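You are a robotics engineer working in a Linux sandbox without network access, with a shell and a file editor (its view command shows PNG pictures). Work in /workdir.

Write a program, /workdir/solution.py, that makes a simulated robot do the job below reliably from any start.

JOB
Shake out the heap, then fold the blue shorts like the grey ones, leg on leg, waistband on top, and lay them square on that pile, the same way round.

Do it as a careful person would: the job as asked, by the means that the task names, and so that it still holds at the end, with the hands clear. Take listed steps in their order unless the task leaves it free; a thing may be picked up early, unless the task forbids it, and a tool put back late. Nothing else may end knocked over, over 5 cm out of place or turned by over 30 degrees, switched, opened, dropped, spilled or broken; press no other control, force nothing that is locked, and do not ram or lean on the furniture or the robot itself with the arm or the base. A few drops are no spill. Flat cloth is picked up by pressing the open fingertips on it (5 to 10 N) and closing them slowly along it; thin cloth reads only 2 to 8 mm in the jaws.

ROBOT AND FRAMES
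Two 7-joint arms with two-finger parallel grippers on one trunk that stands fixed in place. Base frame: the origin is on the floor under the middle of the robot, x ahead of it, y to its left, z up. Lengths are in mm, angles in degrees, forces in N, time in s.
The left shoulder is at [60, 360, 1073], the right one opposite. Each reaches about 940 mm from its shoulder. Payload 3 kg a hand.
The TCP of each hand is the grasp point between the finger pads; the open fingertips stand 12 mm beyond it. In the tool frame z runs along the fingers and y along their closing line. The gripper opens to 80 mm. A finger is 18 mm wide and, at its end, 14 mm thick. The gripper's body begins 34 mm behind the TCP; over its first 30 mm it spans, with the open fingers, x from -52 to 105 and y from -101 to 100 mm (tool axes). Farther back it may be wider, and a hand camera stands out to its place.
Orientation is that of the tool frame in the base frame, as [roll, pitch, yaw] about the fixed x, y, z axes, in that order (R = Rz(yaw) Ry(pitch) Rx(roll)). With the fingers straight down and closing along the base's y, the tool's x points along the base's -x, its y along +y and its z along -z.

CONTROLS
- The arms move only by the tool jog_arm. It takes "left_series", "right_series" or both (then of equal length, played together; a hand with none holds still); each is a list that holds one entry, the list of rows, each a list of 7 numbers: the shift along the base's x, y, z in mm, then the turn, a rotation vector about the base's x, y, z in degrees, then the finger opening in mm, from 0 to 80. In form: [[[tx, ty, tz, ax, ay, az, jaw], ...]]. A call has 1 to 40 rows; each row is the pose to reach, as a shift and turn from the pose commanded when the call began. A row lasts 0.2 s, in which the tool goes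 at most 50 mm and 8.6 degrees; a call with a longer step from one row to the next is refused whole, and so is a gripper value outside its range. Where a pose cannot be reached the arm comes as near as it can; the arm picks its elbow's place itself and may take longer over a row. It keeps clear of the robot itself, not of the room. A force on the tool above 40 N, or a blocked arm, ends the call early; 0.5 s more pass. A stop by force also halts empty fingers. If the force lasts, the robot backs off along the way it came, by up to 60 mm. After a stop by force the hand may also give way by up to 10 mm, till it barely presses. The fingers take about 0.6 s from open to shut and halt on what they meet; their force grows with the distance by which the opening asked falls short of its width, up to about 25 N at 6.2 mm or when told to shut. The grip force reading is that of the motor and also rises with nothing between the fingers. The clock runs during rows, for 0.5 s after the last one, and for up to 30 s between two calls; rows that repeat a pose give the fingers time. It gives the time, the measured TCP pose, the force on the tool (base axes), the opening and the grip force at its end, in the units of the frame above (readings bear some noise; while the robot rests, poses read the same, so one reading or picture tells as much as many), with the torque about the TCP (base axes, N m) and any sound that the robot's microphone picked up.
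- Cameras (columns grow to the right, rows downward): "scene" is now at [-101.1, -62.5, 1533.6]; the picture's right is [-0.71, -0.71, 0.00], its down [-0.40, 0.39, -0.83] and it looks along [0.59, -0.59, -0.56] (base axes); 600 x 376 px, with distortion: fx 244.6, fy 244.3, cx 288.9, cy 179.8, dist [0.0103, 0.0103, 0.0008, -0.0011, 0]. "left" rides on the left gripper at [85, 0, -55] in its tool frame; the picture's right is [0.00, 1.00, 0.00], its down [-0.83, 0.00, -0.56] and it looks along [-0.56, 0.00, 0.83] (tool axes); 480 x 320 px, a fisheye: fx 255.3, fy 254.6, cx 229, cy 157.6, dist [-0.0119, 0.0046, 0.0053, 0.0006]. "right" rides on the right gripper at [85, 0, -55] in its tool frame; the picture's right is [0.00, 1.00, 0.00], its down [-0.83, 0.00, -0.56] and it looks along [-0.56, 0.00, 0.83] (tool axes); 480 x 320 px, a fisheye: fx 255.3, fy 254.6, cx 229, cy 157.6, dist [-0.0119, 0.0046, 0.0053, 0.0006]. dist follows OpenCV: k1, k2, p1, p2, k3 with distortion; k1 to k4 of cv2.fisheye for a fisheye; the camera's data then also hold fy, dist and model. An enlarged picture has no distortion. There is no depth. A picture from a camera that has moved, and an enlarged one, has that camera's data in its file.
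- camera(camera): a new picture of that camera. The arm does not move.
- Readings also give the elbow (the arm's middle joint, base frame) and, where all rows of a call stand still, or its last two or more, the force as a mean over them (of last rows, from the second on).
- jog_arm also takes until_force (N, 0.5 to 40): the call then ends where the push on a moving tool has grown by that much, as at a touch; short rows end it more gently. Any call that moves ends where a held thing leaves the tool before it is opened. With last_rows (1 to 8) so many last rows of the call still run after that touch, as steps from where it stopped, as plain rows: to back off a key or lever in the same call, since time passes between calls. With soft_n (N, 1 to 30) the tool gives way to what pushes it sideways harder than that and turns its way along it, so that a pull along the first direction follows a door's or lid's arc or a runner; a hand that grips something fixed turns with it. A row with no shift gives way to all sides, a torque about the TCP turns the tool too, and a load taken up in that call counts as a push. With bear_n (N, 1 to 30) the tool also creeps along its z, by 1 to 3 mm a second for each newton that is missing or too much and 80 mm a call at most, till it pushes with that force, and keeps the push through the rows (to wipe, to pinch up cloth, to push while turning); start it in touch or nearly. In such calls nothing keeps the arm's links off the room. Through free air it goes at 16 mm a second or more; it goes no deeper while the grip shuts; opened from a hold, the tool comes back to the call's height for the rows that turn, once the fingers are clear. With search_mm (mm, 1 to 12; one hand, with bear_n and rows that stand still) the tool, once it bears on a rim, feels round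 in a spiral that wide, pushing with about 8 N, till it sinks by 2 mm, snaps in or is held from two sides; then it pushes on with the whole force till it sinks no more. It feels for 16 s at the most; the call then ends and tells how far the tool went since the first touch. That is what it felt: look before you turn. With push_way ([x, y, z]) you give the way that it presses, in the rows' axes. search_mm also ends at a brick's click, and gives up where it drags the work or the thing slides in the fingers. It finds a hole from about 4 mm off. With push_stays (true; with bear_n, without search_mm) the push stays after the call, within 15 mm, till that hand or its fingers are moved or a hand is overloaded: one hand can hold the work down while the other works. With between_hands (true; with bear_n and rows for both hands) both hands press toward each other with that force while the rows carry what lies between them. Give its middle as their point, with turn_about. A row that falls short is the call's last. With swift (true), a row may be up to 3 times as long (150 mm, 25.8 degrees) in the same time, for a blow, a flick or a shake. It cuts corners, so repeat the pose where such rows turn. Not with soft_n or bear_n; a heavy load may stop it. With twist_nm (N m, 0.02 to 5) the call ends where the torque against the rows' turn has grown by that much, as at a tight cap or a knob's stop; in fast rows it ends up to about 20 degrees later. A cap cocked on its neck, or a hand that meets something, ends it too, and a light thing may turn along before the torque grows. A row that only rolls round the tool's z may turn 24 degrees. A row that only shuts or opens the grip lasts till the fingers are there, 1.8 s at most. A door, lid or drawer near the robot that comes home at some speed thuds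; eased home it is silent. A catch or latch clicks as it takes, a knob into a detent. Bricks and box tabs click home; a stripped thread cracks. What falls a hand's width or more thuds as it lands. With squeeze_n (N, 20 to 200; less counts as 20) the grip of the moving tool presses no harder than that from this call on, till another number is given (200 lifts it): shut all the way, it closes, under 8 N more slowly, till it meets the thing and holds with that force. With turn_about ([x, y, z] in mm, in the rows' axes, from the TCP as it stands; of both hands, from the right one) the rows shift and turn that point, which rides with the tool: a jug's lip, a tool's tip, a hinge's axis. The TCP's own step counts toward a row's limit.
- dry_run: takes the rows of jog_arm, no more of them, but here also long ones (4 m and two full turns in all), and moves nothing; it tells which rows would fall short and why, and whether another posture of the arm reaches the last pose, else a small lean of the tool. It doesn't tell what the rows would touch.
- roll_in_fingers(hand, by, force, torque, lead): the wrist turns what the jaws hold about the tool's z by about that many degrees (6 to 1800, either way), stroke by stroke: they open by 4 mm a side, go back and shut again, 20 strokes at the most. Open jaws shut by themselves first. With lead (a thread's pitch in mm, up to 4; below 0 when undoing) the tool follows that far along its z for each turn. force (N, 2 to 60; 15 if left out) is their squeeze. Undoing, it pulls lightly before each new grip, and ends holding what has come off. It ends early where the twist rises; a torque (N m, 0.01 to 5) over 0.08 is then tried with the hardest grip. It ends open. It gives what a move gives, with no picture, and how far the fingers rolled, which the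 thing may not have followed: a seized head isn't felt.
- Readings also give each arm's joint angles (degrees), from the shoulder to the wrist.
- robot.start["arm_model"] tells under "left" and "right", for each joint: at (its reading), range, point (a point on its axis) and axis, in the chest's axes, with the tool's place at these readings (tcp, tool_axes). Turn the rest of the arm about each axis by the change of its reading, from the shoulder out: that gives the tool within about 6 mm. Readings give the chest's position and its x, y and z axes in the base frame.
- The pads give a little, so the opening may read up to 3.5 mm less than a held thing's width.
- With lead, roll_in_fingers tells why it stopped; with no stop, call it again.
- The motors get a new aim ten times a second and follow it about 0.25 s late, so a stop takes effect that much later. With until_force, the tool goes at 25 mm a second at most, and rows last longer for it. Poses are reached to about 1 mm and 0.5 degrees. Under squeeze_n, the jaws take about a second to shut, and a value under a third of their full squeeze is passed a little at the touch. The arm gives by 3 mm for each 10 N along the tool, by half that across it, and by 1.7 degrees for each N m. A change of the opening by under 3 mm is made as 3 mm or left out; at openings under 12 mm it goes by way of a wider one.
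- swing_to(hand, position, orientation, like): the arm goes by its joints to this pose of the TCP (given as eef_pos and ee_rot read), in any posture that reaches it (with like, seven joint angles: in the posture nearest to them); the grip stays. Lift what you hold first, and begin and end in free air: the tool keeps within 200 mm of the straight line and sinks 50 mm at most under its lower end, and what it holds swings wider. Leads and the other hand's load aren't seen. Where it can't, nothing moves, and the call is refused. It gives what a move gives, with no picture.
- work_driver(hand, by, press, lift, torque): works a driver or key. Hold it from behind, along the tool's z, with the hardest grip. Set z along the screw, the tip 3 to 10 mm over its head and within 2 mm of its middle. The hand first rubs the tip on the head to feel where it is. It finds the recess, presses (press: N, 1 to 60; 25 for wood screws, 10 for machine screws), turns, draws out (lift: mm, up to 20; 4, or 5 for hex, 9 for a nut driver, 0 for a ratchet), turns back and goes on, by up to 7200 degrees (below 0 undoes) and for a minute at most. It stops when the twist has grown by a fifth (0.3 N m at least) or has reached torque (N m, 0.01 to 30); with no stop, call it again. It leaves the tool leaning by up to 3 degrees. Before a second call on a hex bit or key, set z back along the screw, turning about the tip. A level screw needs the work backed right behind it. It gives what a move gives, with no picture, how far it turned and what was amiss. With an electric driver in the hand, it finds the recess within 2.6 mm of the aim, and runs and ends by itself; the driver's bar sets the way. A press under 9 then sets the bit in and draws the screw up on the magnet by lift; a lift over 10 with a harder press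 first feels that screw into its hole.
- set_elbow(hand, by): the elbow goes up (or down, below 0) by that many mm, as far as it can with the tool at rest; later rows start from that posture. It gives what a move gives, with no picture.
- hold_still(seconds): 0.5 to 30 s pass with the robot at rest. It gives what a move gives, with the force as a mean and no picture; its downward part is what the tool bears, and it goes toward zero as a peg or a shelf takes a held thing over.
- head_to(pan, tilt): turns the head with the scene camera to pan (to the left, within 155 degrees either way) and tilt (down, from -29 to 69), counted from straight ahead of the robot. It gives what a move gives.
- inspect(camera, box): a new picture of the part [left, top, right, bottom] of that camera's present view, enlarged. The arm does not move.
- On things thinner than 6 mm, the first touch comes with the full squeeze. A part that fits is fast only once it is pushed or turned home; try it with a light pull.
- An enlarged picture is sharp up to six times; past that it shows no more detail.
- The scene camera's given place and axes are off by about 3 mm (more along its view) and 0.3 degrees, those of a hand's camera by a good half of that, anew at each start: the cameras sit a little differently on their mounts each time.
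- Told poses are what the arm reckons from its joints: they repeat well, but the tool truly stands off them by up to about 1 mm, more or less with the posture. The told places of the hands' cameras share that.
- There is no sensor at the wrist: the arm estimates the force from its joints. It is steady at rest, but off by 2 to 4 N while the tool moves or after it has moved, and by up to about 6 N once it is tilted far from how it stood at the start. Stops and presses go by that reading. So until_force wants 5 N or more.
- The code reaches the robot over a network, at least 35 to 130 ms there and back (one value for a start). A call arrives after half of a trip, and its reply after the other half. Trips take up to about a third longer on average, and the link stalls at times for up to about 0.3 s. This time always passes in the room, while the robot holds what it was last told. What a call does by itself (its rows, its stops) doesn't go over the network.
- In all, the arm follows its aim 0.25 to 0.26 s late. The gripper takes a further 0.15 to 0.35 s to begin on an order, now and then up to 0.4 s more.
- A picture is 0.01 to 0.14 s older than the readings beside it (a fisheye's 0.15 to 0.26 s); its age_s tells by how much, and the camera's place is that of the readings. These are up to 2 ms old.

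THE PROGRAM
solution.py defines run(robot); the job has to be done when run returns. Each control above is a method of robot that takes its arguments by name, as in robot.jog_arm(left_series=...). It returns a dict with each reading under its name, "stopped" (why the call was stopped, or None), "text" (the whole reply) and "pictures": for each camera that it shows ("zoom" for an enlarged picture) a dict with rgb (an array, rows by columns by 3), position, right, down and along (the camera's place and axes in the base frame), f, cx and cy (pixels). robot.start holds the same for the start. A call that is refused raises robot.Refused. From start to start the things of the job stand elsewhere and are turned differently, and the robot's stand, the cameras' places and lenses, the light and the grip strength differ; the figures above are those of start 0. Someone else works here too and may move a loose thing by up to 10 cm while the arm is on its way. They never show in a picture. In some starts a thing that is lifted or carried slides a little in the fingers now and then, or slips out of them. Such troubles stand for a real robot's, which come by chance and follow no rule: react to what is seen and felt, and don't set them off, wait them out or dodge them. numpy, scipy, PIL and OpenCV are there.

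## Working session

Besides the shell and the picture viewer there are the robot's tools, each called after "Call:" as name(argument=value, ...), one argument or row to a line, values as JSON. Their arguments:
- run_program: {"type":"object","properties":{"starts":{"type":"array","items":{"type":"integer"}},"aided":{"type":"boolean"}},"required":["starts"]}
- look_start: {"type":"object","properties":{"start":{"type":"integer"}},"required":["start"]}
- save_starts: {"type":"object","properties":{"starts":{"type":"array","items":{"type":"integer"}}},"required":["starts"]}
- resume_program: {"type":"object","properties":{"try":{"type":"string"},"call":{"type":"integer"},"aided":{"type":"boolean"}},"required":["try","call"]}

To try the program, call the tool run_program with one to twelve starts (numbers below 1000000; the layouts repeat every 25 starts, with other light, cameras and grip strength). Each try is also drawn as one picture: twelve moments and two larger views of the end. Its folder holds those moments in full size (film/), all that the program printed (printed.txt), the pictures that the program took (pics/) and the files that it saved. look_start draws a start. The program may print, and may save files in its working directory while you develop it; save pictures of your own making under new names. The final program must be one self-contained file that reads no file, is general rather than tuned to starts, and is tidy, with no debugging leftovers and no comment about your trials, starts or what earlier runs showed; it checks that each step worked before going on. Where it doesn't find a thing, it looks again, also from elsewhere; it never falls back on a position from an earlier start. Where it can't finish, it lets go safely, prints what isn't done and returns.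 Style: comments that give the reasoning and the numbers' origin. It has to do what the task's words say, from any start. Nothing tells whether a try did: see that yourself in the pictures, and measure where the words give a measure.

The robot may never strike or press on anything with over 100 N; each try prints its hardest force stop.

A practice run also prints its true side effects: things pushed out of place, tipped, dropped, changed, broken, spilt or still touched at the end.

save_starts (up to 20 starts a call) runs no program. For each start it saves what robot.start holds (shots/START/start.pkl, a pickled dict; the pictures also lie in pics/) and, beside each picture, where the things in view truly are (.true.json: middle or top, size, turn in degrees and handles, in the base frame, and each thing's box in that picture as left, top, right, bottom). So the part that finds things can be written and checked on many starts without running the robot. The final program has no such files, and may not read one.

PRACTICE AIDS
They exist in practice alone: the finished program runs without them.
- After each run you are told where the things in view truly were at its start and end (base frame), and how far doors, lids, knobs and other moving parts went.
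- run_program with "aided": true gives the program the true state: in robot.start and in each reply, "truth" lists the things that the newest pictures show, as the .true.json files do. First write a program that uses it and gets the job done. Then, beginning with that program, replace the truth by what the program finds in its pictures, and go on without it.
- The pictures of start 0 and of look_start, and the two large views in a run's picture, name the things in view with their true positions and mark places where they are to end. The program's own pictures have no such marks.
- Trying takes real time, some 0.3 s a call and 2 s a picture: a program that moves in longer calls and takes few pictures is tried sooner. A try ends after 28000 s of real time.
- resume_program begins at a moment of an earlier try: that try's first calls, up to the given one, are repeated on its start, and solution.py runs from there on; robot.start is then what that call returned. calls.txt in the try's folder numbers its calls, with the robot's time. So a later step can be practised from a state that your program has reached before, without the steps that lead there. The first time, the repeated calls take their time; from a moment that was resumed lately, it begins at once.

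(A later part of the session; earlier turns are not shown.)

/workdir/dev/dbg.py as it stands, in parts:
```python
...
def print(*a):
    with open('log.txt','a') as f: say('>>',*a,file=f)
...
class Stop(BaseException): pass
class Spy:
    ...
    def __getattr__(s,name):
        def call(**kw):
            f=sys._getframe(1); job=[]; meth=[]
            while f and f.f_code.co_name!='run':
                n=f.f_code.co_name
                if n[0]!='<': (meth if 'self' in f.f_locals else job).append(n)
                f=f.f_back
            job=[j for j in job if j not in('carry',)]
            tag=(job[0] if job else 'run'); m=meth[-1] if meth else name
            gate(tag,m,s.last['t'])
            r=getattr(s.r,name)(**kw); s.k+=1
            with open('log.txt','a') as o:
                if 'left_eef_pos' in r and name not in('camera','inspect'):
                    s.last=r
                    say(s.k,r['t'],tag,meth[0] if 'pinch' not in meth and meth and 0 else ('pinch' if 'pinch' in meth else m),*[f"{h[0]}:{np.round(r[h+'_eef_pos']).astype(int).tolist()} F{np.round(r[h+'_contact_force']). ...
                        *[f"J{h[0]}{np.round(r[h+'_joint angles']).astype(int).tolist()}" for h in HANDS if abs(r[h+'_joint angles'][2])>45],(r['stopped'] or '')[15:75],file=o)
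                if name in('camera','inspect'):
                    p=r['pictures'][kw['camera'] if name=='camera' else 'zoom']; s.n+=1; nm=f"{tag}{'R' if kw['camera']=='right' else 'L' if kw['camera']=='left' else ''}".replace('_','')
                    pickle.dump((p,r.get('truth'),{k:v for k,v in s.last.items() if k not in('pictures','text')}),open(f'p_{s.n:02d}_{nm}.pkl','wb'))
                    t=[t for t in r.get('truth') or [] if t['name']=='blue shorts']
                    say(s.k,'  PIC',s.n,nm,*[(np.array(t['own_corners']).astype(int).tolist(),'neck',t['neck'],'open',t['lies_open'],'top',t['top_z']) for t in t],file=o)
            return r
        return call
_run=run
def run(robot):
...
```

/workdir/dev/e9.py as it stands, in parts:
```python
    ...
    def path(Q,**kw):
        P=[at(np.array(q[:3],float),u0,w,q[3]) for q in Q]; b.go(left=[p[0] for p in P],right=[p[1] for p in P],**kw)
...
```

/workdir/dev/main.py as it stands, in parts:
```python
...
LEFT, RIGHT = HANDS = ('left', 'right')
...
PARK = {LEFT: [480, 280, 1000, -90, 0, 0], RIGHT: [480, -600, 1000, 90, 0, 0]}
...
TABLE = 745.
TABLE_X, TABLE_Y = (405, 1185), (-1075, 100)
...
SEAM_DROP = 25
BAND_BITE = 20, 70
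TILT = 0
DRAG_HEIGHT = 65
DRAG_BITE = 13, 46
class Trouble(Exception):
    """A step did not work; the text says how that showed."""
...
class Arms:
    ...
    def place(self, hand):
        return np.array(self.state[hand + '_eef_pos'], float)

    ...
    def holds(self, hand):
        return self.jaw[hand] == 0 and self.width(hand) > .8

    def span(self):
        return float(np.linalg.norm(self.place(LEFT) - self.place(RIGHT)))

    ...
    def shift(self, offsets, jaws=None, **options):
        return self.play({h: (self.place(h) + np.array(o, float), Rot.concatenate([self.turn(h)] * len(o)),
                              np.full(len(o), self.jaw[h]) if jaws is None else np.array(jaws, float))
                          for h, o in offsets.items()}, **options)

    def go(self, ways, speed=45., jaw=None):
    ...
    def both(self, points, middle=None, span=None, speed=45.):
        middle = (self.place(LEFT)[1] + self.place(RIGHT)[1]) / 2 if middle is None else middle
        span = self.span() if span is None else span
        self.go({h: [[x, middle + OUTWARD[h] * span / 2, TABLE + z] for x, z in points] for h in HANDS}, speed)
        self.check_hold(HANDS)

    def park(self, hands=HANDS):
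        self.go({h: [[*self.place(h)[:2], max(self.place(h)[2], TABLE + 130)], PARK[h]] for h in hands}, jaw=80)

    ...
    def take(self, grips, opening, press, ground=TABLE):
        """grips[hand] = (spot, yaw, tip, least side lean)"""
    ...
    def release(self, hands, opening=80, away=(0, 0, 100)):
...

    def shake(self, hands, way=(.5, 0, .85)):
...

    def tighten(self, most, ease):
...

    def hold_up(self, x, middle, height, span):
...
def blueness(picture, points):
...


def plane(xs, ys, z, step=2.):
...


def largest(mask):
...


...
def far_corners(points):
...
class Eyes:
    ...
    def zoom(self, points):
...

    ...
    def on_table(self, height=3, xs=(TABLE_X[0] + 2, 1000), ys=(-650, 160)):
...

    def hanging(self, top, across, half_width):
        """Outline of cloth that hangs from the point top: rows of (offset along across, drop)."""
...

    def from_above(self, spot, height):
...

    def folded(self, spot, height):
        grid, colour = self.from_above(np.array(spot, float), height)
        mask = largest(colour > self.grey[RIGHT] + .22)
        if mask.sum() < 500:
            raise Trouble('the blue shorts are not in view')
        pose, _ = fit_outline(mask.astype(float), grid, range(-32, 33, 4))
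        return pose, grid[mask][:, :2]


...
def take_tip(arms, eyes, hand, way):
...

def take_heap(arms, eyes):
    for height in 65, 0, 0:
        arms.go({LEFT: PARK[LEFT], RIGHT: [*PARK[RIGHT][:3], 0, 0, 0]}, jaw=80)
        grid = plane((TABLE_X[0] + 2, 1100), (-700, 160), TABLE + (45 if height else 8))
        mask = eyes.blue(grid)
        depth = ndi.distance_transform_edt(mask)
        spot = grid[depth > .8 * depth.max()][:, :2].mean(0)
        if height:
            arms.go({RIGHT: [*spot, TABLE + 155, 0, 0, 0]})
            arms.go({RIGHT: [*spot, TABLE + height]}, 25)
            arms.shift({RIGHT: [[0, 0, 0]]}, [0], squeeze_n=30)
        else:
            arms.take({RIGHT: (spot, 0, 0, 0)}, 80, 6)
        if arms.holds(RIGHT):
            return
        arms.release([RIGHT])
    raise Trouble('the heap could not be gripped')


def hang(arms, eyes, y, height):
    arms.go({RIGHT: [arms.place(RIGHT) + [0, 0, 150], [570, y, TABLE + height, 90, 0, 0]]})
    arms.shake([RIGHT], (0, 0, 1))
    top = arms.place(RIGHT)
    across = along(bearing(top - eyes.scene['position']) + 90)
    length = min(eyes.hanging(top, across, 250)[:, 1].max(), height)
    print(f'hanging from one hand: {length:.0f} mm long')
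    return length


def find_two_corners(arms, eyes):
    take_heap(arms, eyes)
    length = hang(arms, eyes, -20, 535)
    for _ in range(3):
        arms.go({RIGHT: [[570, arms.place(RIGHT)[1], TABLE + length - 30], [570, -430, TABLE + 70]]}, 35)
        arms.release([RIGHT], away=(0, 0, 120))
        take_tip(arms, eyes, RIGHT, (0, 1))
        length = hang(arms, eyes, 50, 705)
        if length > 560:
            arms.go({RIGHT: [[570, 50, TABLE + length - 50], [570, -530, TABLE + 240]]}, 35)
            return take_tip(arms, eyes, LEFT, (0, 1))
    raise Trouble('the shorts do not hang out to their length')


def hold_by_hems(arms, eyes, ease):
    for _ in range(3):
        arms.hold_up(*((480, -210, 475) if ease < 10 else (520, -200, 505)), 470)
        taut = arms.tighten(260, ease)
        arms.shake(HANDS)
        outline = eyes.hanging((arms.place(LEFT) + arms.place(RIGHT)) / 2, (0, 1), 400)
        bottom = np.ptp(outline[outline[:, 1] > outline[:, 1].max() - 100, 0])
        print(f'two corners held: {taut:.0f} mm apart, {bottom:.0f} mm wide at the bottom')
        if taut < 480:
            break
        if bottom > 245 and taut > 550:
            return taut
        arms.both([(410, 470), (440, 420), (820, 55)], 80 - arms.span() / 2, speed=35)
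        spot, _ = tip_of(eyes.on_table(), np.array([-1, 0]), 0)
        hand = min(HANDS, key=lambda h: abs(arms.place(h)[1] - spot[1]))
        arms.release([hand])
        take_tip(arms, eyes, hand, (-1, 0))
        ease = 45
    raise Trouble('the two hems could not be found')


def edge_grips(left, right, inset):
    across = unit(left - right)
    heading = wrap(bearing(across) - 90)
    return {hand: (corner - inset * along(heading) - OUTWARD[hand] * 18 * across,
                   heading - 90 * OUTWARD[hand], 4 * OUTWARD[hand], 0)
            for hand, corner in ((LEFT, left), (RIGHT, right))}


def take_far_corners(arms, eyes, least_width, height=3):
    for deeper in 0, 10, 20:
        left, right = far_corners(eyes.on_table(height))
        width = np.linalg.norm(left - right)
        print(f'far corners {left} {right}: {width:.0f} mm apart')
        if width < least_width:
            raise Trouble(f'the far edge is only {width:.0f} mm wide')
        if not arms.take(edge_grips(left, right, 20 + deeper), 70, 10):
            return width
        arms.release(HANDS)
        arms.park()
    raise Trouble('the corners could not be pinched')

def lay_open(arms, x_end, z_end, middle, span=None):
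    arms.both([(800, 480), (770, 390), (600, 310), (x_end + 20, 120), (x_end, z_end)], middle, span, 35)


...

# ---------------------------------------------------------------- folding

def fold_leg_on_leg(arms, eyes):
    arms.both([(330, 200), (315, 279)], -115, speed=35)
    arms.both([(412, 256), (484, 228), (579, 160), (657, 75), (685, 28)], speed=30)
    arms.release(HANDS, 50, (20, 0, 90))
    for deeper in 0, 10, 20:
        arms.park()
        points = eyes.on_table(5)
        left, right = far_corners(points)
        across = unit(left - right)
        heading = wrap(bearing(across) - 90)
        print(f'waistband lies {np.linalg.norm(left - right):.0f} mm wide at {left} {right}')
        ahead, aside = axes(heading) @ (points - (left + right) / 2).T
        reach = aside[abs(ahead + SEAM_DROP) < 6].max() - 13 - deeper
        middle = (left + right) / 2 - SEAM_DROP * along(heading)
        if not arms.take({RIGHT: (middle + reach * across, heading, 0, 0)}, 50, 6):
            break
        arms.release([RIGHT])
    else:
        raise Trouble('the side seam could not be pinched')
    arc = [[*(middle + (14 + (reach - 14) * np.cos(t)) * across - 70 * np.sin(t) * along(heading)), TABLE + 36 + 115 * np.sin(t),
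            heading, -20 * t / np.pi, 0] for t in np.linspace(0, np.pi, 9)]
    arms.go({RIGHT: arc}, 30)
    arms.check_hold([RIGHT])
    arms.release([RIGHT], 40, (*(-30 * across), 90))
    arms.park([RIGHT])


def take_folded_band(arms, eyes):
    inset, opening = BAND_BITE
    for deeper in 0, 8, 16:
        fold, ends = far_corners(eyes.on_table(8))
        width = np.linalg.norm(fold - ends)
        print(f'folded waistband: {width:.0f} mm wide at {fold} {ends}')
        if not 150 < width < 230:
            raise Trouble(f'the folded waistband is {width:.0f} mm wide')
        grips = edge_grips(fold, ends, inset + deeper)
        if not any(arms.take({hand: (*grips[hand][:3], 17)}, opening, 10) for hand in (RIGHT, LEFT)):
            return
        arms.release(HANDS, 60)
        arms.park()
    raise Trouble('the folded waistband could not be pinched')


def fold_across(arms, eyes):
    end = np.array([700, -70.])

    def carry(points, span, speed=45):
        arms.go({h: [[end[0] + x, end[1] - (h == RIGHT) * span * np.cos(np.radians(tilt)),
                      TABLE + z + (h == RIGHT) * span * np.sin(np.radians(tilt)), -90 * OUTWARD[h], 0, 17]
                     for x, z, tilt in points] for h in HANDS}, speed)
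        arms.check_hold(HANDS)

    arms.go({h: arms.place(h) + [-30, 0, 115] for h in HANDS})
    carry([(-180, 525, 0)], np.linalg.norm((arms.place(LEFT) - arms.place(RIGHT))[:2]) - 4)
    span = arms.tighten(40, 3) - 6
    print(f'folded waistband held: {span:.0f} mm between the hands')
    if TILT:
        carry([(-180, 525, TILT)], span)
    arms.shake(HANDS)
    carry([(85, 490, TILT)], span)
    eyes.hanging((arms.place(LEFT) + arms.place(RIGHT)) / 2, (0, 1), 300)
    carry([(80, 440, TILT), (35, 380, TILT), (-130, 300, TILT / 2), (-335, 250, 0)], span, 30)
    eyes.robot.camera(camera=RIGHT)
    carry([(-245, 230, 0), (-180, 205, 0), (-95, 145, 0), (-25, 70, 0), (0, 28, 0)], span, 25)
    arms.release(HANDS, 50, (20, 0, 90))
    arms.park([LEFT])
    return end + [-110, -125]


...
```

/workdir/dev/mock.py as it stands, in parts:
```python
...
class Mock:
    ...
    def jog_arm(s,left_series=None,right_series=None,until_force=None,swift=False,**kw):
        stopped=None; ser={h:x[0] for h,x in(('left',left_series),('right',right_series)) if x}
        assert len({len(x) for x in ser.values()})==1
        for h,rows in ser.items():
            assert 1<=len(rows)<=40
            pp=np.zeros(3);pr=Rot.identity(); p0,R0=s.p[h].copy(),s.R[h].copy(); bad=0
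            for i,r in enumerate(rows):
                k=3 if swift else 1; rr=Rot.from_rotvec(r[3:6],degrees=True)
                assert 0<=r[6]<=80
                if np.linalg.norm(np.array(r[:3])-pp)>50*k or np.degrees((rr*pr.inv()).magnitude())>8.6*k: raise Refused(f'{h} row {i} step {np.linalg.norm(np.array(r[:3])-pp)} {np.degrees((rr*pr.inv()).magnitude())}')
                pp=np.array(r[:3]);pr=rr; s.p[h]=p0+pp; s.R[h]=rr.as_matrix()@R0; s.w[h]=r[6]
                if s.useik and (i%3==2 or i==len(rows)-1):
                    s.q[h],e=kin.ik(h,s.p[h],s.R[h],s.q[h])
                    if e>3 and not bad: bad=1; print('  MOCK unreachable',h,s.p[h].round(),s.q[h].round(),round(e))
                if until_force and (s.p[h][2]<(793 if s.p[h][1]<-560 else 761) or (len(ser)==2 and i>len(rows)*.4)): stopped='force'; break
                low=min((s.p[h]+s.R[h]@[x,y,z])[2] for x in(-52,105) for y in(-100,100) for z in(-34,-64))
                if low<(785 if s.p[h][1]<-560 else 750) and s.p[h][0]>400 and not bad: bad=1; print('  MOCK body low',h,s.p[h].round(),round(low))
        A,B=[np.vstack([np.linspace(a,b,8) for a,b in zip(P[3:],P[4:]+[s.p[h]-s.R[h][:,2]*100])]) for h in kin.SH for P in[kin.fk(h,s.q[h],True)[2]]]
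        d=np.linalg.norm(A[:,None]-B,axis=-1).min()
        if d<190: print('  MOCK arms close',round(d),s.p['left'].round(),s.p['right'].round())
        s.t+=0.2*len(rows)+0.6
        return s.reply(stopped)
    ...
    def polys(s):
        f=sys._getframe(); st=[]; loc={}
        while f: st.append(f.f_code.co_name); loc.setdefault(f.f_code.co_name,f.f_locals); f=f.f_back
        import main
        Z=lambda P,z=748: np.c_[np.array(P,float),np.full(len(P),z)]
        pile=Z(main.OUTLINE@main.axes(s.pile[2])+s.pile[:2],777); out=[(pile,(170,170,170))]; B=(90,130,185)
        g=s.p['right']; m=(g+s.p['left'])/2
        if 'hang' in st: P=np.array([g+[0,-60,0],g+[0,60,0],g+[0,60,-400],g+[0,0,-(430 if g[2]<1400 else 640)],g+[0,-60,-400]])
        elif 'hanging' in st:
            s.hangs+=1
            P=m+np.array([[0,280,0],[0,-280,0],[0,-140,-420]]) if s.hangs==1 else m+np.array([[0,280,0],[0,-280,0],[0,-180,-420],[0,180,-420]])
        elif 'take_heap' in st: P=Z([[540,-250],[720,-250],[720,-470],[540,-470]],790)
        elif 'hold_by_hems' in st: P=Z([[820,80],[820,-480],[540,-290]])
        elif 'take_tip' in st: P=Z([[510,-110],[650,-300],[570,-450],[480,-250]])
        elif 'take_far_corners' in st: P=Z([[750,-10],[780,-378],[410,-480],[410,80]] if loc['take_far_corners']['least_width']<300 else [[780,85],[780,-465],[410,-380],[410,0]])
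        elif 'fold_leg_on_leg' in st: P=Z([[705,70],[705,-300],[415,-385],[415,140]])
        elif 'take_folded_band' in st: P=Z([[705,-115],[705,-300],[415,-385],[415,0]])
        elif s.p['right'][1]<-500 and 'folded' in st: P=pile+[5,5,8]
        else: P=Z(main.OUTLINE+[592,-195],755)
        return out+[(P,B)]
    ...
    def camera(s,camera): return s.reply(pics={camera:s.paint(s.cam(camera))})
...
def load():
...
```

View /workdir/v1.png

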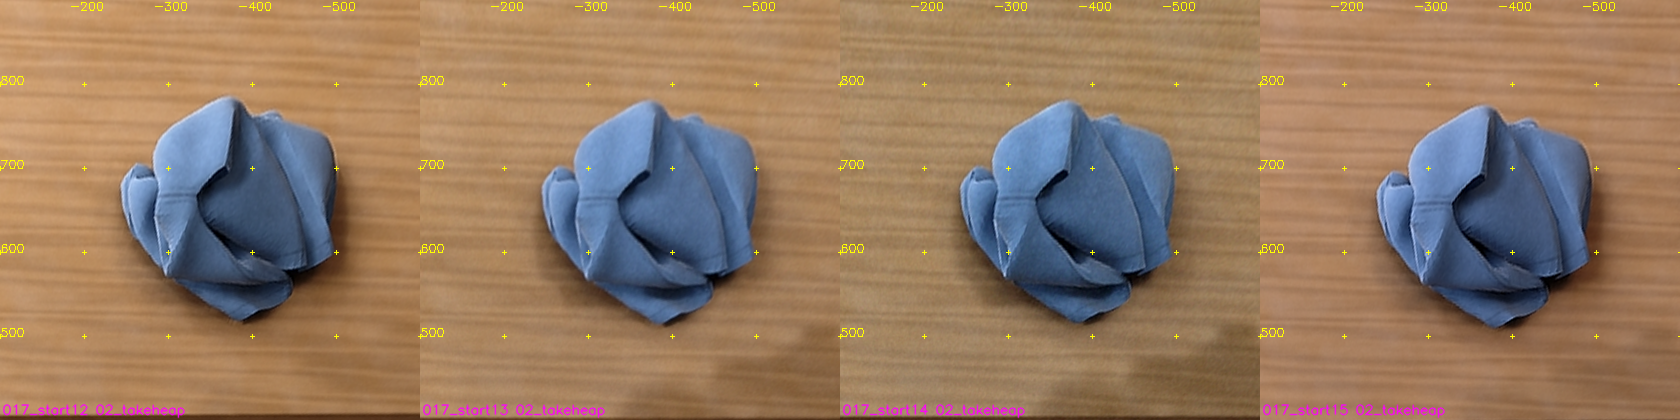

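```bash
cd /workdir; cat > /tmp/h.py <<'E'
import sys,glob,pickle,numpy as np
sys.path.insert(0,'dev'); import main as M
for d in sorted(glob.glob('runs/017*')):
    p0=pickle.load(open(d+'/p_01_run.pkl','rb'))[0]
    c=M.blueness(p0,M.plane(M.TABLE_X,M.TABLE_Y,M.TABLE,4)); wood=np.nanpercentile(c,30); g=np.median(c[(c>wood+.45)&(c<wood+.9)])
    for f in sorted(glob.glob(d+'/p_*holdbyhems.pkl')):
        p,t,s=pickle.load(open(f,'rb')); L,R=np.array(s['left_eef_pos']),np.array(s['right_eef_pos'])
        if L[2]<1000: continue
        top=(L+R)/2
        drop,off=np.meshgrid(np.arange(0,top[2]-745+60,3),np.arange(-400,400,3.),indexing='ij')
        m=M.largest(M.blueness(p,top+off[...,None]*[0,1,0]-drop[...,None]*[0,0,1])>g+.22); o=np.c_[off[m],drop[m]]
        D=o[:,1].max(); b=o[o[:,1]>D-100,0]
        c=np.array([x for x in t if 'blue' in x['name']][0]['own_corners']); nm=''
        for q in L,R:
            e=np.linalg.norm(c-q,axis=1); nm+=f"{'ABCD'[e.argmin()]}{e.min():.0f} "
        print(f[9:21],nm.ljust(12),'span %.0f depth %.0f bottom %.0f off %.0f area %.0f'%(np.linalg.norm(L-R),D,np.ptp(b),o[o[:,1]>D-20,0].mean(),m.sum()*9/1000))
E
python3 /tmp/h.py; nproc; cat runs/017_start19/calls.txt | head -5
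```

```text
start12/p_07 B19 A87      span 550 depth 531 bottom 159 off -14 area 176
start12/p_10 B18 C90      span 365 depth 450 bottom 174 off -102 area 97
start13/p_07 B29 D23      span 580 depth 501 bottom 153 off -215 area 134
start13/p_10 B28 A58      span 531 depth 441 bottom 363 off 88 area 151
start14/p_07 B27 A130     span 542 depth 504 bottom 138 off 22 area 177
start14/p_10 C40 A128     span 367 depth 471 bottom 219 off 119 area 128
start15/p_07 B29 D20      span 573 depth 186 bottom 408 off 150 area 51
start16/p_07 B20 A32      span 611 depth 486 bottom 300 off -12 area 174
start17/p_09 D53 B27      span 494 depth 258 bottom 333 off 68 area 81
start17/p_12 C34 B27      span 293 depth 540 bottom 114 off -65 area 98
start18/p_07 B35 D50      span 572 depth 480 bottom 138 off -173 area 128
start18/p_10 B30 A10      span 516 depth 417 bottom 366 off -55 area 134
start19/p_07 B28 D27      span 560 depth 507 bottom 165 off -214 area 139
start19/p_10 B28 A14      span 557 depth 459 bottom 387 off -85 area 164
start20/p_07 C32 A112     span 488 depth 459 bottom 162 off 92 area 145
start20/p_10 B36 A113     span 445 depth 471 bottom 108 off 79 area 114
start20/p_13 C40 A114     span 397 depth 549 bottom 78 off 150 area 116
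start21/p_07 C47 A83      span 493 depth 483 bottom 99 off 149 area 147
start21/p_10 B28 A85      span 463 depth 438 bottom 138 off 97 area 111
start21/p_13 C19 A79      span 374 depth 411 bottom 141 off 179 area 98
start22/p_09 A35 B23      span 631 depth 504 bottom 285 off -7 area 186
start23/p_07 C28 A89      span 490 depth 480 bottom 204 off 91 area 135
start23/p_10 B28 A85      span 521 depth 438 bottom 390 off 79 area 145
2
1 1.2 s head_to
2 1.3 s camera
3 4.5 s jog_arm
4 4.6 s inspect
5 7.1 s jog_arm
```

```bash
cd /workdir; cp dev/main.py dev/main17.py; python3 - <<'E'
import re
s=open('dev/main.py').read()
a=s.index('def take_heap(arms, eyes):'); b=s.index('def hang(')
s=s[:a]+'''def take_heap(arms, eyes):
    for height in 65, 0, 0:
        arms.go({LEFT: PARK[LEFT], RIGHT: [*PARK[RIGHT][:3], 0, 0, 0]}, jaw=80)
        points = eyes.on_table(25, (TABLE_X[0] + 2, 1100), (-700, 160))
        grid, mask = eyes.blue_from_above(points.mean(0), TABLE + 25)
        if height:
            spot = (grid[mask][:, :2].min(0) + grid[mask][:, :2].max(0)) / 2
            print(f'heap at {spot}')
            arms.go({RIGHT: [*spot, TABLE + 155, 0, 0, 0]})
            arms.go({RIGHT: [*spot, TABLE + height]}, 25)
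            arms.shift({RIGHT: [[0, 0, 0]]}, [0], squeeze_n=30)
        else:
            depth = ndi.distance_transform_edt(mask)
            arms.take({RIGHT: (grid[depth == depth.max()][0, :2], 0, 0, 0)}, 80, 6)
        if arms.holds(RIGHT):
            return
        arms.release([RIGHT])
    raise Trouble('the heap could not be gripped')


'''+s[b:]
a=s.index('def find_two_corners('); b=s.index('def edge_grips(')
s=s[:a]+'''def hold_by_hems(arms, eyes, ease):
    for _ in range(3):
        arms.hold_up(*((480, -210, 475) if ease < 10 else (520, -200, 505)), 470)
        taut = arms.tighten(260, ease)
        arms.shake(HANDS)
        offset, drop = eyes.hanging((arms.place(LEFT) + arms.place(RIGHT)) / 2, (0, 1), 400).T
        bottom, aside = np.ptp(offset[drop > drop.max() - 100]), offset[drop > drop.max() - 20].mean()
        print(f'two corners held: {taut:.0f} mm apart, hanging {drop.max():.0f} mm deep, '
              f'{bottom:.0f} mm wide at the bottom, lowest {aside:.0f} mm off the middle')
        if taut < 525 or drop.max() < 380:
            break
        if bottom > 245 or abs(aside) < 60:
            return taut
        arms.both([(410, 470), (440, 420), (820, 55)], 80 - arms.span() / 2, speed=35)
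        hand = LEFT if aside > 0 else RIGHT
        arms.release([hand])
        take_tip(arms, eyes, hand, (-1, 0))
        ease = 45
    return None


def find_hems(arms, eyes):
    take_heap(arms, eyes)
    length = hang(arms, eyes, -20, 535)
    for _ in range(6):
        arms.go({RIGHT: [[570, arms.place(RIGHT)[1], TABLE + length - 30], [570, -430, TABLE + 70]]}, 35)
        arms.release([RIGHT], away=(0, 0, 120))
        take_tip(arms, eyes, RIGHT, (0, 1))
        length = hang(arms, eyes, 50, 705)
        if length > 560:
            arms.go({RIGHT: [[570, 50, TABLE + length - 50], [570, -530, TABLE + 240]]}, 35)
            take_tip(arms, eyes, LEFT, (0, 1))
            taut = hold_by_hems(arms, eyes, 5)
            if taut:
                return taut
            let_go_left(arms)
            length = hang(arms, eyes, 50, 705)
    raise Trouble('the two hems could not be found')


def let_go_left(arms):
    arms.both([(540, 540)], -100, min(arms.span(), 320))
    arms.release([LEFT], away=(0, 100, 0))
    arms.park([LEFT])


'''+s[b:]
a=s.index('def lay_open('); b=s.index('# ---------------------------------------------------------------- folding')
s=s[:a]+'''def lay_down_and_take_far_end(arms, eyes, middle, span, least_width):
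    arms.both([(730, 480), (700, 390), (545, 305), (425, 140), (405, 60)], middle, span, 35)
    arms.release(HANDS)
    arms.park()
    return take_far_corners(arms, eyes, least_width)


def shake_out(arms, eyes):
    taut = find_hems(arms, eyes)
    for _ in range(3):
        width = lay_down_and_take_far_end(arms, eyes, 85 - (taut - 90) / 2, taut - 90, 220)
        arms.hold_up(480, -190, 525, 300)
        taut = arms.tighten(90, 3)
        arms.shake(HANDS)
        print(f'waistband held: {taut:.0f} mm between the hands')
        if 340 < width < 400 and 315 < taut < 365:
            return
        lay_down_and_take_far_end(arms, eyes, -190, None, 380)
        taut = hold_by_hems(arms, eyes, 45)
        if not taut:
            break
    raise Trouble('the waistband does not come out straight')


'''+s[b:]
s=s.replace('''def fold_leg_on_leg(arms, eyes):
''','''def fold_leg_on_leg(arms, eyes):
    arms.both([(800, 480), (770, 390), (600, 310), (375, 120), (355, 45)], -190, speed=35)
    snap(eyes, 'open')
''')
s=s.replace('''    arms.release([RIGHT], 40, (*(-30 * across), 90))
    arms.park([RIGHT])
''','''    arms.release([RIGHT], 40, (*(-30 * across), 90))
    arms.park([RIGHT])
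    return middle, across
''')
s=s.replace('''def take_folded_band(arms, eyes):''','''def take_folded_band(arms, eyes, middle, across):''')
s=s.replace('''        fold, ends = far_corners(eyes.on_table(8))
''','''        points = eyes.on_table(8)
        fold, ends = far_corners(points[(points - middle) @ across < 20])
''')
s=s.replace('''            fold_leg_on_leg(arms, eyes)
            take_folded_band(arms, eyes)
''','''            take_folded_band(arms, eyes, *fold_leg_on_leg(arms, eyes))
''')
s=s.replace('''    def folded(self, spot, height):
        grid, colour = self.from_above(np.array(spot, float), height)
        mask = largest(colour > self.grey[RIGHT] + .22)
        if mask.sum() < 500:
            raise Trouble('the blue shorts are not in view')
''','''    def blue_from_above(self, spot, height):
        grid, colour = self.from_above(np.array(spot, float), height)
        mask = largest(colour > self.grey.get(RIGHT, np.nanpercentile(colour, 30) + .65) + .22)
        if mask.sum() < 500:
            raise Trouble('the blue shorts are not in view')
        return grid, mask

    def folded(self, spot, height):
        grid, mask = self.blue_from_above(spot, height)
''')
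s=s.replace('''    arms.go({h: arms.place(h) + [-30, 0, 115] for h in HANDS})
''','''    arms.go({h: arms.place(h) + [-30, 0, 115] for h in HANDS})
    snap(eyes, 'lifted')
''')
s=s.replace('''    eyes.robot.camera(camera=RIGHT)
''','''    snap(eyes, 'landed', RIGHT)
    snap(eyes, 'landed')
''')
open('dev/main.py','w').write(s)
d=open('dev/dbg.py').read()
if 'def snap' not in d:
    d=d.replace("tag=(job[0] if job else 'run');","tag=(job[0] if job else 'run'); tag=SNAP[0] if tag=='snap' else tag;")
    d=d.replace("_run=run","""SNAP=['']
def snap(eyes,name,cam=None,far=False):
    SNAP[0]=name
    if cam: eyes.robot.camera(camera=cam)
    else: eyes.zoom(np.array([[330,200,745],[900,200,745],[330,-550,745],[900,-550,745],[500,0,1050]]))
_run=run""")
    open('dev/dbg.py','w').write(d)
m=open('dev/mock.py').read()
m=m.replace("elif 'take_far_corners' in st: P=Z([[750,-10],[780,-378],[410,-480],[410,80]]","elif 'take_far_corners' in st: P=Z([[720,-10],[740,-378],[410,-480],[410,80]]")
open('dev/mock.py','w').write(m)
E
cat > dev/v18.py <<'E'
def variant(k):
    k%=12
    return dict(SEAM_DROP=[60,78][k%2],TILT=[0,12][k//2%2],BAND_BITE=[(20,70),(15,56),(26,80)][k%3],DRAG_HEIGHT=[65,95,65][k//4],DRAG_BITE=[(13,46),(13,46),(28,80)][k//4])
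def gate(tag,m,t):
    if tag=='take_heap' and t>70: raise Stop('restart')
    if tag in('hold_by_hems','hang') and t>150: raise Stop('slow')
E
cat dev/main.py dev/dbg.py dev/v18.py > solution.py; rm -f /tmp/mock/*; python3 dev/mock.py 0 1 2; grep ">>" /tmp/mock/log.txt | head -40
```

```text
  MOCK unreachable right [ 570.   50. 1490.] [ 39.  26.   0.  27.  -0.  96. -51.] 3
  MOCK unreachable right [ 570.   50. 1490.] [ 39.  26.   0.  27.  -0.  96. -51.] 3
  MOCK unreachable right [ 570.   50. 1490.] [ 39.  26.   0.  27.  -0.  96. -51.] 3
  MOCK unreachable right [ 570.   50. 1490.] [ 39.  26.   0.  27.  -0.  96. -51.] 3
t 158.2 ['STOP slow']
total 158.20000000000002 73
  MOCK unreachable right [ 570.   50. 1490.] [ 39.  26.   0.  27.  -0.  96. -51.] 3
  MOCK unreachable right [ 570.   50. 1490.] [ 39.  26.   0.  27.  -0.  96. -51.] 3
  MOCK unreachable right [ 570.   50. 1490.] [ 39.  26.   0.  27.  -0.  96. -51.] 3
  MOCK unreachable right [ 570.   50. 1490.] [ 39.  26.   0.  27.  -0.  96. -51.] 3
t 158.2 ['STOP slow', 'STOP slow']
total 158.20000000000002 73
  MOCK unreachable right [ 570.   50. 1490.] [ 39.  26.   0.  27.  -0.  96. -51.] 3
  MOCK unreachable right [ 570.   50. 1490.] [ 39.  26.   0.  27.  -0.  96. -51.] 3
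  MOCK unreachable right [ 570.   50. 1490.] [ 39.  26.   0.  27.  -0.  96. -51.] 3
  MOCK unreachable right [ 570.   50. 1490.] [ 39.  26.   0.  27.  -0.  96. -51.] 3
t 158.2 ['STOP slow', 'STOP slow', 'STOP slow']
total 158.20000000000002 73
>> variant 0 {'SEAM_DROP': 60, 'TILT': 0, 'BAND_BITE': (20, 70), 'DRAG_HEIGHT': 65, 'DRAG_BITE': (13, 46)}
>> heap at [ 630.         -359.07530149]
>> hanging from one hand: 426 mm long
>> hanging from one hand: 624 mm long
>> two corners held: 502 mm apart, hanging 414 mm deep, 135 mm wide at the bottom, lowest -133 mm off the middle
>> hanging from one hand: 624 mm long
>> hanging from one hand: 624 mm long
>> two corners held: 502 mm apart, hanging 420 mm deep, 402 mm wide at the bottom, lowest 1 mm off the middle
>> hanging from one hand: 624 mm long
>> STOP slow
>> variant 1 {'SEAM_DROP': 78, 'TILT': 0, 'BAND_BITE': (15, 56), 'DRAG_HEIGHT': 65, 'DRAG_BITE': (13, 46)}
>> heap at [ 630.         -358.79973525]
>> hanging from one hand: 429 mm long
>> hanging from one hand: 624 mm long
>> two corners held: 502 mm apart, hanging 414 mm deep, 135 mm wide at the bottom, lowest -134 mm off the middle
>> hanging from one hand: 624 mm long
>> hanging from one hand: 624 mm long
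>> two corners held: 502 mm apart, hanging 420 mm deep, 402 mm wide at the bottom, lowest 2 mm off the middle
>> hanging from one hand: 624 mm long
>> STOP slow
>> variant 2 {'SEAM_DROP': 60, 'TILT': 12, 'BAND_BITE': (26, 80), 'DRAG_HEIGHT': 65, 'DRAG_BITE': (13, 46)}
>> heap at [ 630.         -358.54303376]
>> hanging from one hand: 429 mm long
>> hanging from one hand: 624 mm long
>> two corners held: 505 mm apart, hanging 414 mm deep, 135 mm wide at the bottom, lowest -133 mm off the middle
>> hanging from one hand: 624 mm long
>> hanging from one hand: 624 mm long
>> two corners held: 505 mm apart, hanging 420 mm deep, 405 mm wide at the bottom, lowest 1 mm off the middle
>> hanging from one hand: 624 mm long
>> STOP slow
```

```bash
cd /workdir; python3 - <<'E'
m=open('dev/mock.py').read()
m=m.replace("(len(ser)==2 and i>len(rows)*.4)","(len(ser)==2 and i>len(rows)*(.85 if len(rows)<10 else .45 if len(rows)<5 else .55))")
m=m.replace("(.85 if len(rows)<10 else .45 if len(rows)<5 else .55)","(.2 if len(rows)<5 else .4 if len(rows)<10 else .65)")
open('dev/mock.py','w').write(m)
E
rm -f /tmp/mock/*; python3 dev/mock.py 0 1 2; grep ">>" /tmp/mock/log.txt | head -20
```

```text
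  MOCK unreachable right [ 570.   50. 1490.] [ 39.  26.   0.  27.  -0.  96. -51.] 3
  MOCK body low left [ 681. -134.  757.] 750
t 245.2 ['on the pile: off by [4.2 4.9 0.1], edges out by [-4. -4.  5.  5.]']
total 245.2 115
  MOCK unreachable right [ 570.   50. 1490.] [ 39.  26.   0.  27.  -0.  96. -51.] 3
  MOCK body low left [ 686. -134.  761.] 748
  MOCK body low left [ 686. -134.  757.] 744
t 248.2 ['on the pile: off by [4.2 4.9 0.1], edges out by [-4. -4.  5.  5.]', 'on the pile: off by [4.5 5.  0.1], edges out by [-5. -6.  4.  4.]']
total 248.19999999999996 117
  MOCK unreachable right [ 570.   50. 1490.] [ 39.  26.   0.  27.  -0.  96. -51.] 3
t 247.0 ['on the pile: off by [4.2 4.9 0.1], edges out by [-4. -4.  5.  5.]', 'on the pile: off by [4.5 5.  0.1], edges out by [-5. -6.  4.  4.]', 'on the pile: off by [4.5 4.5 0.1], edges out by [-5. -4.  6.  3.]']
total 246.99999999999997 116
>> variant 0 {'SEAM_DROP': 60, 'TILT': 0, 'BAND_BITE': (20, 70), 'DRAG_HEIGHT': 65, 'DRAG_BITE': (13, 46)}
>> heap at [ 630.         -359.07530149]
>> hanging from one hand: 426 mm long
>> hanging from one hand: 624 mm long
>> two corners held: 562 mm apart, hanging 414 mm deep, 135 mm wide at the bottom, lowest -133 mm off the middle
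>> two corners held: 612 mm apart, hanging 420 mm deep, 405 mm wide at the bottom, lowest 1 mm off the middle
>> far corners [719. -12.] [ 741. -374.]: 363 mm apart
>> waistband held: 350 mm between the hands
>> waistband lies 366 mm wide at [703.  70.] [ 705. -296.]
>> folded waistband: 178 mm wide at [ 701. -116.] [ 699. -294.]
>> folded waistband held: 152 mm between the hands
>> pile at [ 620.4 -709.9    6. ], contrast 0.87
>> folded shorts at [ 593.  -193.9    0. ], edges out by [ 1. -1. -1. -1.] (near, right, far, left)
>> on the pile: off by [4.2 4.9 0.1], edges out by [-4. -4.  5.  5.]
>> variant 1 {'SEAM_DROP': 78, 'TILT': 0, 'BAND_BITE': (15, 56), 'DRAG_HEIGHT': 65, 'DRAG_BITE': (13, 46)}
>> heap at [ 630.         -358.79973525]
>> hanging from one hand: 429 mm long
>> hanging from one hand: 624 mm long
>> two corners held: 562 mm apart, hanging 414 mm deep, 135 mm wide at the bottom, lowest -134 mm off the middle
>> two corners held: 612 mm apart, hanging 420 mm deep, 402 mm wide at the bottom, lowest 1 mm off the middle
```

```bash
cd /workdir; sed -i 's/\[(412, 256), (484, 228), (579, 160), (657, 75), (685, 28)\]/[(405, 256), (473, 228), (565, 160), (640, 75), (668, 28)]/' dev/main.py; cat dev/main.py dev/dbg.py dev/v18.py > solution.py; rm -f /tmp/mock/*; python3 dev/mock.py 0
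```

```text
  MOCK unreachable right [ 570.   50. 1490.] [ 39.  26.   0.  27.  -0.  96. -51.] 3
  MOCK body low left [ 681. -134.  757.] 750
t 245.0 ['on the pile: off by [4.2 4.9 0.1], edges out by [-4. -4.  5.  5.]']
total 245.0 115
```

Call:
run_program(
  starts=[0,1,2,3,4,5,6,7,8,9,10,11],
  aided=true,
)

```text
start 0: the program ran to its end; ended at 92 s after 39 calls; force stops 0; side effects: wash shorts on the floor; picture: runs/018_start0/film.png
truly, at the start (base frame, mm): blue shorts middle [632.0, -355.0, 778.0], its own corners (two of the hem, then the upper outer ends) [[583.0, -344.0, 746.0], [589.0, -461.0, 746.0], [697.0, -476.0, 748.0], [724.0, -326.0, 748.0]], the middle of its top edge [652.0, -431.0, 746.0], 18% lying open; folded grey shorts middle [623.0, -720.0, 769.0], turned -83.0 degrees
truly, at the end (base frame, mm): blue shorts middle [301.0, -222.0, 16.0], its own corners (two of the hem, then the upper outer ends) [[398.0, -414.0, 2.0], [437.0, 39.0, 7.0], [146.0, -51.0, 90.0], [93.0, -381.0, 25.0]], the middle of its top edge [116.0, -214.0, 38.0], 65% lying open; folded grey shorts middle [623.0, -720.0, 769.0], turned -83.0 degrees; folded grey shorts middle [619.0, -727.0, 753.0], turned -86.0 degrees
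t 92.1 ['trouble: the far edge is only 30 mm wide', 'STOP restart']

start 1: the program ran to its end; ended at 157 s after 63 calls; force stops 0; side effects: wash shorts is still touched; picture: runs/018_start1/film.png
truly, at the start (base frame, mm): blue shorts middle [632.0, -355.0, 778.0], its own corners (two of the hem, then the upper outer ends) [[583.0, -344.0, 746.0], [589.0, -461.0, 746.0], [697.0, -476.0, 748.0], [724.0, -326.0, 748.0]], the middle of its top edge [652.0, -431.0, 746.0], 18% lying open
truly, at the end (base frame, mm): blue shorts middle [527.0, -276.0, 1036.0], its own corners (two of the hem, then the upper outer ends) [[582.0, -135.0, 750.0], [543.0, -242.0, 1255.0], [538.0, -226.0, 1281.0], [578.0, -372.0, 1004.0]], the middle of its top edge [509.0, -335.0, 1172.0], 13% lying open
t 157.1 ['STOP slow']

start 2: the program ran to its end; ended at 92 s after 39 calls; force stops 0; side effects: none; picture: runs/018_start2/film.png
truly, at the start (base frame, mm): blue shorts middle [632.0, -355.0, 778.0], its own corners (two of the hem, then the upper outer ends) [[583.0, -344.0, 746.0], [589.0, -461.0, 746.0], [697.0, -476.0, 748.0], [724.0, -326.0, 748.0]], the middle of its top edge [652.0, -431.0, 746.0], 18% lying open; folded grey shorts middle [629.0, -800.0, 769.0], turned -81.0 degrees
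truly, at the end (base frame, mm): blue shorts middle [503.0, -197.0, 721.0], its own corners (two of the hem, then the upper outer ends) [[344.0, -372.0, 554.0], [391.0, 116.0, 633.0], [746.0, -54.0, 754.0], [671.0, -420.0, 761.0]], the middle of its top edge [717.0, -238.0, 748.0], 64% lying open; folded grey shorts middle [629.0, -800.0, 769.0], turned -81.0 degrees; folded grey shorts middle [624.0, -807.0, 753.0], turned -84.0 degrees
t 92.3 ["trouble: the cloth at [736. -76.] is out of the left hand's reach", 'STOP restart']

start 3: the program ran to its end; ended at 154 s after 63 calls; force stops 0; side effects: wash shorts is still touched; picture: runs/018_start3/film.png
truly, at the start (base frame, mm): blue shorts middle [632.0, -355.0, 778.0], its own corners (two of the hem, then the upper outer ends) [[583.0, -344.0, 746.0], [589.0, -461.0, 746.0], [697.0, -476.0, 748.0], [724.0, -326.0, 748.0]], the middle of its top edge [652.0, -431.0, 746.0], 18% lying open; folded grey shorts middle [632.0, -714.0, 769.0], turned -91.0 degrees; folded grey shorts middle [626.0, -720.0, 753.0], turned -93.0 degrees
truly, at the end (base frame, mm): blue shorts middle [548.0, -286.0, 981.0], its own corners (two of the hem, then the upper outer ends) [[554.0, -259.0, 746.0], [547.0, -251.0, 1168.0], [578.0, -198.0, 999.0], [481.0, -358.0, 746.0]], the middle of its top edge [496.0, -255.0, 889.0], 10% lying open
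t 154.1 ['STOP slow']

start 4: the program ran to its end; ended at 93 s after 39 calls; force stops 0; side effects: wash shorts on the floor; picture: runs/018_start4/film.png
truly, at the start (base frame, mm): blue shorts middle [632.0, -355.0, 778.0], its own corners (two of the hem, then the upper outer ends) [[583.0, -344.0, 746.0], [589.0, -461.0, 746.0], [697.0, -476.0, 748.0], [724.0, -326.0, 748.0]], the middle of its top edge [652.0, -431.0, 746.0], 18% lying open; folded grey shorts middle [655.0, -696.0, 769.0], turned -91.0 degrees; folded grey shorts middle [649.0, -702.0, 753.0], turned -94.0 degrees
truly, at the end (base frame, mm): blue shorts middle [324.0, -236.0, 19.0], its own corners (two of the hem, then the upper outer ends) [[396.0, -443.0, 1.0], [466.0, -19.0, 10.0], [155.0, -63.0, 50.0], [151.0, -401.0, 9.0]], the middle of its top edge [168.0, -227.0, 2.0], 52% lying open; folded grey shorts middle [655.0, -696.0, 769.0], turned -91.0 degrees; folded grey shorts middle [649.0, -702.0, 753.0], turned -94.0 degrees
t 92.7 ['trouble: the blue shorts are not in view', 'STOP restart']

start 5: the program ran to its end; ended at 96 s after 39 calls; force stops 0; side effects: wash shorts on the floor; picture: runs/018_start5/film.png
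truly, at the start (base frame, mm): blue shorts middle [632.0, -355.0, 778.0], its own corners (two of the hem, then the upper outer ends) [[583.0, -344.0, 746.0], [589.0, -461.0, 746.0], [697.0, -476.0, 748.0], [724.0, -326.0, 748.0]], the middle of its top edge [652.0, -431.0, 746.0], 18% lying open
truly, at the end (base frame, mm): blue shorts middle [316.0, -277.0, 14.0], its own corners (two of the hem, then the upper outer ends) [[347.0, -434.0, 1.0], [465.0, -32.0, 3.0], [126.0, -124.0, 53.0], [143.0, -463.0, 12.0]], the middle of its top edge [155.0, -283.0, 2.0], 57% lying open; folded grey shorts middle [630.0, -800.0, 769.0], turned -100.0 degrees; folded grey shorts middle [623.0, -805.0, 753.0], turned -103.0 degrees
t 96.5 ['trouble: the blue shorts are not in view', 'STOP restart']

start 6: the program ran to its end; ended at 277 s after 116 calls; force stops 0; side effects: none; picture: runs/018_start6/film.png
truly, at the start (base frame, mm): blue shorts middle [632.0, -355.0, 778.0], its own corners (two of the hem, then the upper outer ends) [[583.0, -344.0, 746.0], [589.0, -461.0, 746.0], [697.0, -476.0, 748.0], [724.0, -326.0, 748.0]], the middle of its top edge [652.0, -431.0, 746.0], 18% lying open
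truly, at the end (base frame, mm): blue shorts middle [565.0, -771.0, 781.0], its own corners (two of the hem, then the upper outer ends) [[603.0, -769.0, 778.0], [539.0, -741.0, 755.0], [723.0, -757.0, 804.0], [661.0, -761.0, 778.0]], the middle of its top edge [640.0, -639.0, 746.0], 22% lying open
t 276.7 ['on the pile: off by [ -2.2 -17.5   8.5], edges out by [ 23. -22.  -']

start 7: the program ran to its end; ended at 94 s after 39 calls; force stops 0; side effects: none; picture: runs/018_start7/film.png
truly, at the start (base frame, mm): blue shorts middle [632.0, -355.0, 778.0], its own corners (two of the hem, then the upper outer ends) [[583.0, -344.0, 746.0], [589.0, -461.0, 746.0], [697.0, -476.0, 748.0], [724.0, -326.0, 748.0]], the middle of its top edge [652.0, -431.0, 746.0], 18% lying open; folded grey shorts middle [691.0, -703.0, 769.0], turned -76.0 degrees; folded grey shorts middle [687.0, -710.0, 753.0], turned -79.0 degrees
truly, at the end (base frame, mm): blue shorts middle [470.0, -196.0, 739.0], its own corners (two of the hem, then the upper outer ends) [[398.0, -324.0, 578.0], [394.0, 47.0, 606.0], [724.0, -76.0, 753.0], [411.0, -173.0, 768.0]], the middle of its top edge [585.0, -146.0, 751.0], 42% lying open; folded grey shorts middle [691.0, -703.0, 769.0], turned -76.0 degrees; folded grey shorts middle [687.0, -710.0, 753.0], turned -79.0 degrees
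t 93.6 ['trouble: the far edge is only 66 mm wide', 'STOP restart']

start 8: the program ran to its end; ended at 246 s after 103 calls; force stops 0; side effects: none; picture: runs/018_start8/film.png
truly, at the start (base frame, mm): blue shorts middle [632.0, -355.0, 778.0], its own corners (two of the hem, then the upper outer ends) [[583.0, -344.0, 746.0], [589.0, -461.0, 746.0], [697.0, -476.0, 748.0], [724.0, -326.0, 748.0]], the middle of its top edge [652.0, -431.0, 746.0], 18% lying open; folded grey shorts middle [612.0, -717.0, 769.0], turned -77.0 degrees
truly, at the end (base frame, mm): blue shorts middle [549.0, -706.0, 783.0], its own corners (two of the hem, then the upper outer ends) [[642.0, -650.0, 778.0], [474.0, -739.0, 777.0], [735.0, -680.0, 792.0], [696.0, -707.0, 778.0]], the middle of its top edge [606.0, -588.0, 782.0], 29% lying open
t 245.8 ['on the pile: off by [-28.9  -9.    6.9], edges out by [57. 24. -7.']

start 9: the program ran to its end; ended at 71 s after 28 calls; force stops 0; side effects: none; picture: runs/018_start9/film.png
truly, at the start (base frame, mm): blue shorts middle [632.0, -355.0, 778.0], its own corners (two of the hem, then the upper outer ends) [[583.0, -344.0, 746.0], [589.0, -461.0, 746.0], [697.0, -476.0, 748.0], [724.0, -326.0, 748.0]], the middle of its top edge [652.0, -431.0, 746.0], 18% lying open
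truly, at the end (base frame, mm): blue shorts middle [546.0, -180.0, 766.0], its own corners (two of the hem, then the upper outer ends) [[507.0, 0.0, 747.0], [582.0, -361.0, 746.0], [620.0, -311.0, 747.0], [593.0, 13.0, 747.0]], the middle of its top edge [603.0, -180.0, 746.0], 31% lying open
t 71.1 ['trouble: stopped in row 12 (right hand): the held thing left the to', 'STOP restart']

start 10: the program ran to its end; ended at 152 s after 66 calls; force stops 0; side effects: none; picture: runs/018_start10/film.png
truly, at the start (base frame, mm): blue shorts middle [632.0, -355.0, 778.0], its own corners (two of the hem, then the upper outer ends) [[583.0, -344.0, 746.0], [589.0, -461.0, 746.0], [697.0, -476.0, 748.0], [724.0, -326.0, 748.0]], the middle of its top edge [652.0, -431.0, 746.0], 18% lying open
truly, at the end (base frame, mm): blue shorts middle [542.0, -204.0, 744.0], its own corners (two of the hem, then the upper outer ends) [[383.0, 82.0, 644.0], [390.0, -471.0, 625.0], [668.0, -373.0, 746.0], [757.0, -54.0, 748.0]], the middle of its top edge [670.0, -208.0, 746.0], 71% lying open; folded grey shorts middle [637.0, -826.0, 769.0], turned -90.0 degrees; folded grey shorts middle [631.0, -832.0, 753.0], turned -93.0 degrees
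t 151.3 ["trouble: the cloth at [752. -59.] is out of the left hand's reach", 'STOP restart']

start 11: the program ran to its end; ended at 150 s after 57 calls; force stops 0; side effects: wash shorts is still touched; picture: runs/018_start11/film.png
truly, at the start (base frame, mm): blue shorts middle [632.0, -355.0, 778.0], its own corners (two of the hem, then the upper outer ends) [[583.0, -344.0, 746.0], [589.0, -461.0, 746.0], [697.0, -476.0, 748.0], [724.0, -326.0, 748.0]], the middle of its top edge [652.0, -431.0, 746.0], 18% lying open
truly, at the end (base frame, mm): blue shorts middle [476.0, -241.0, 1059.0], its own corners (two of the hem, then the upper outer ends) [[468.0, 125.0, 1202.0], [494.0, -504.0, 1204.0], [437.0, -398.0, 846.0], [511.0, -106.0, 853.0]], the middle of its top edge [485.0, -238.0, 859.0], 17% lying open
t 150.1 ['STOP slow']
```

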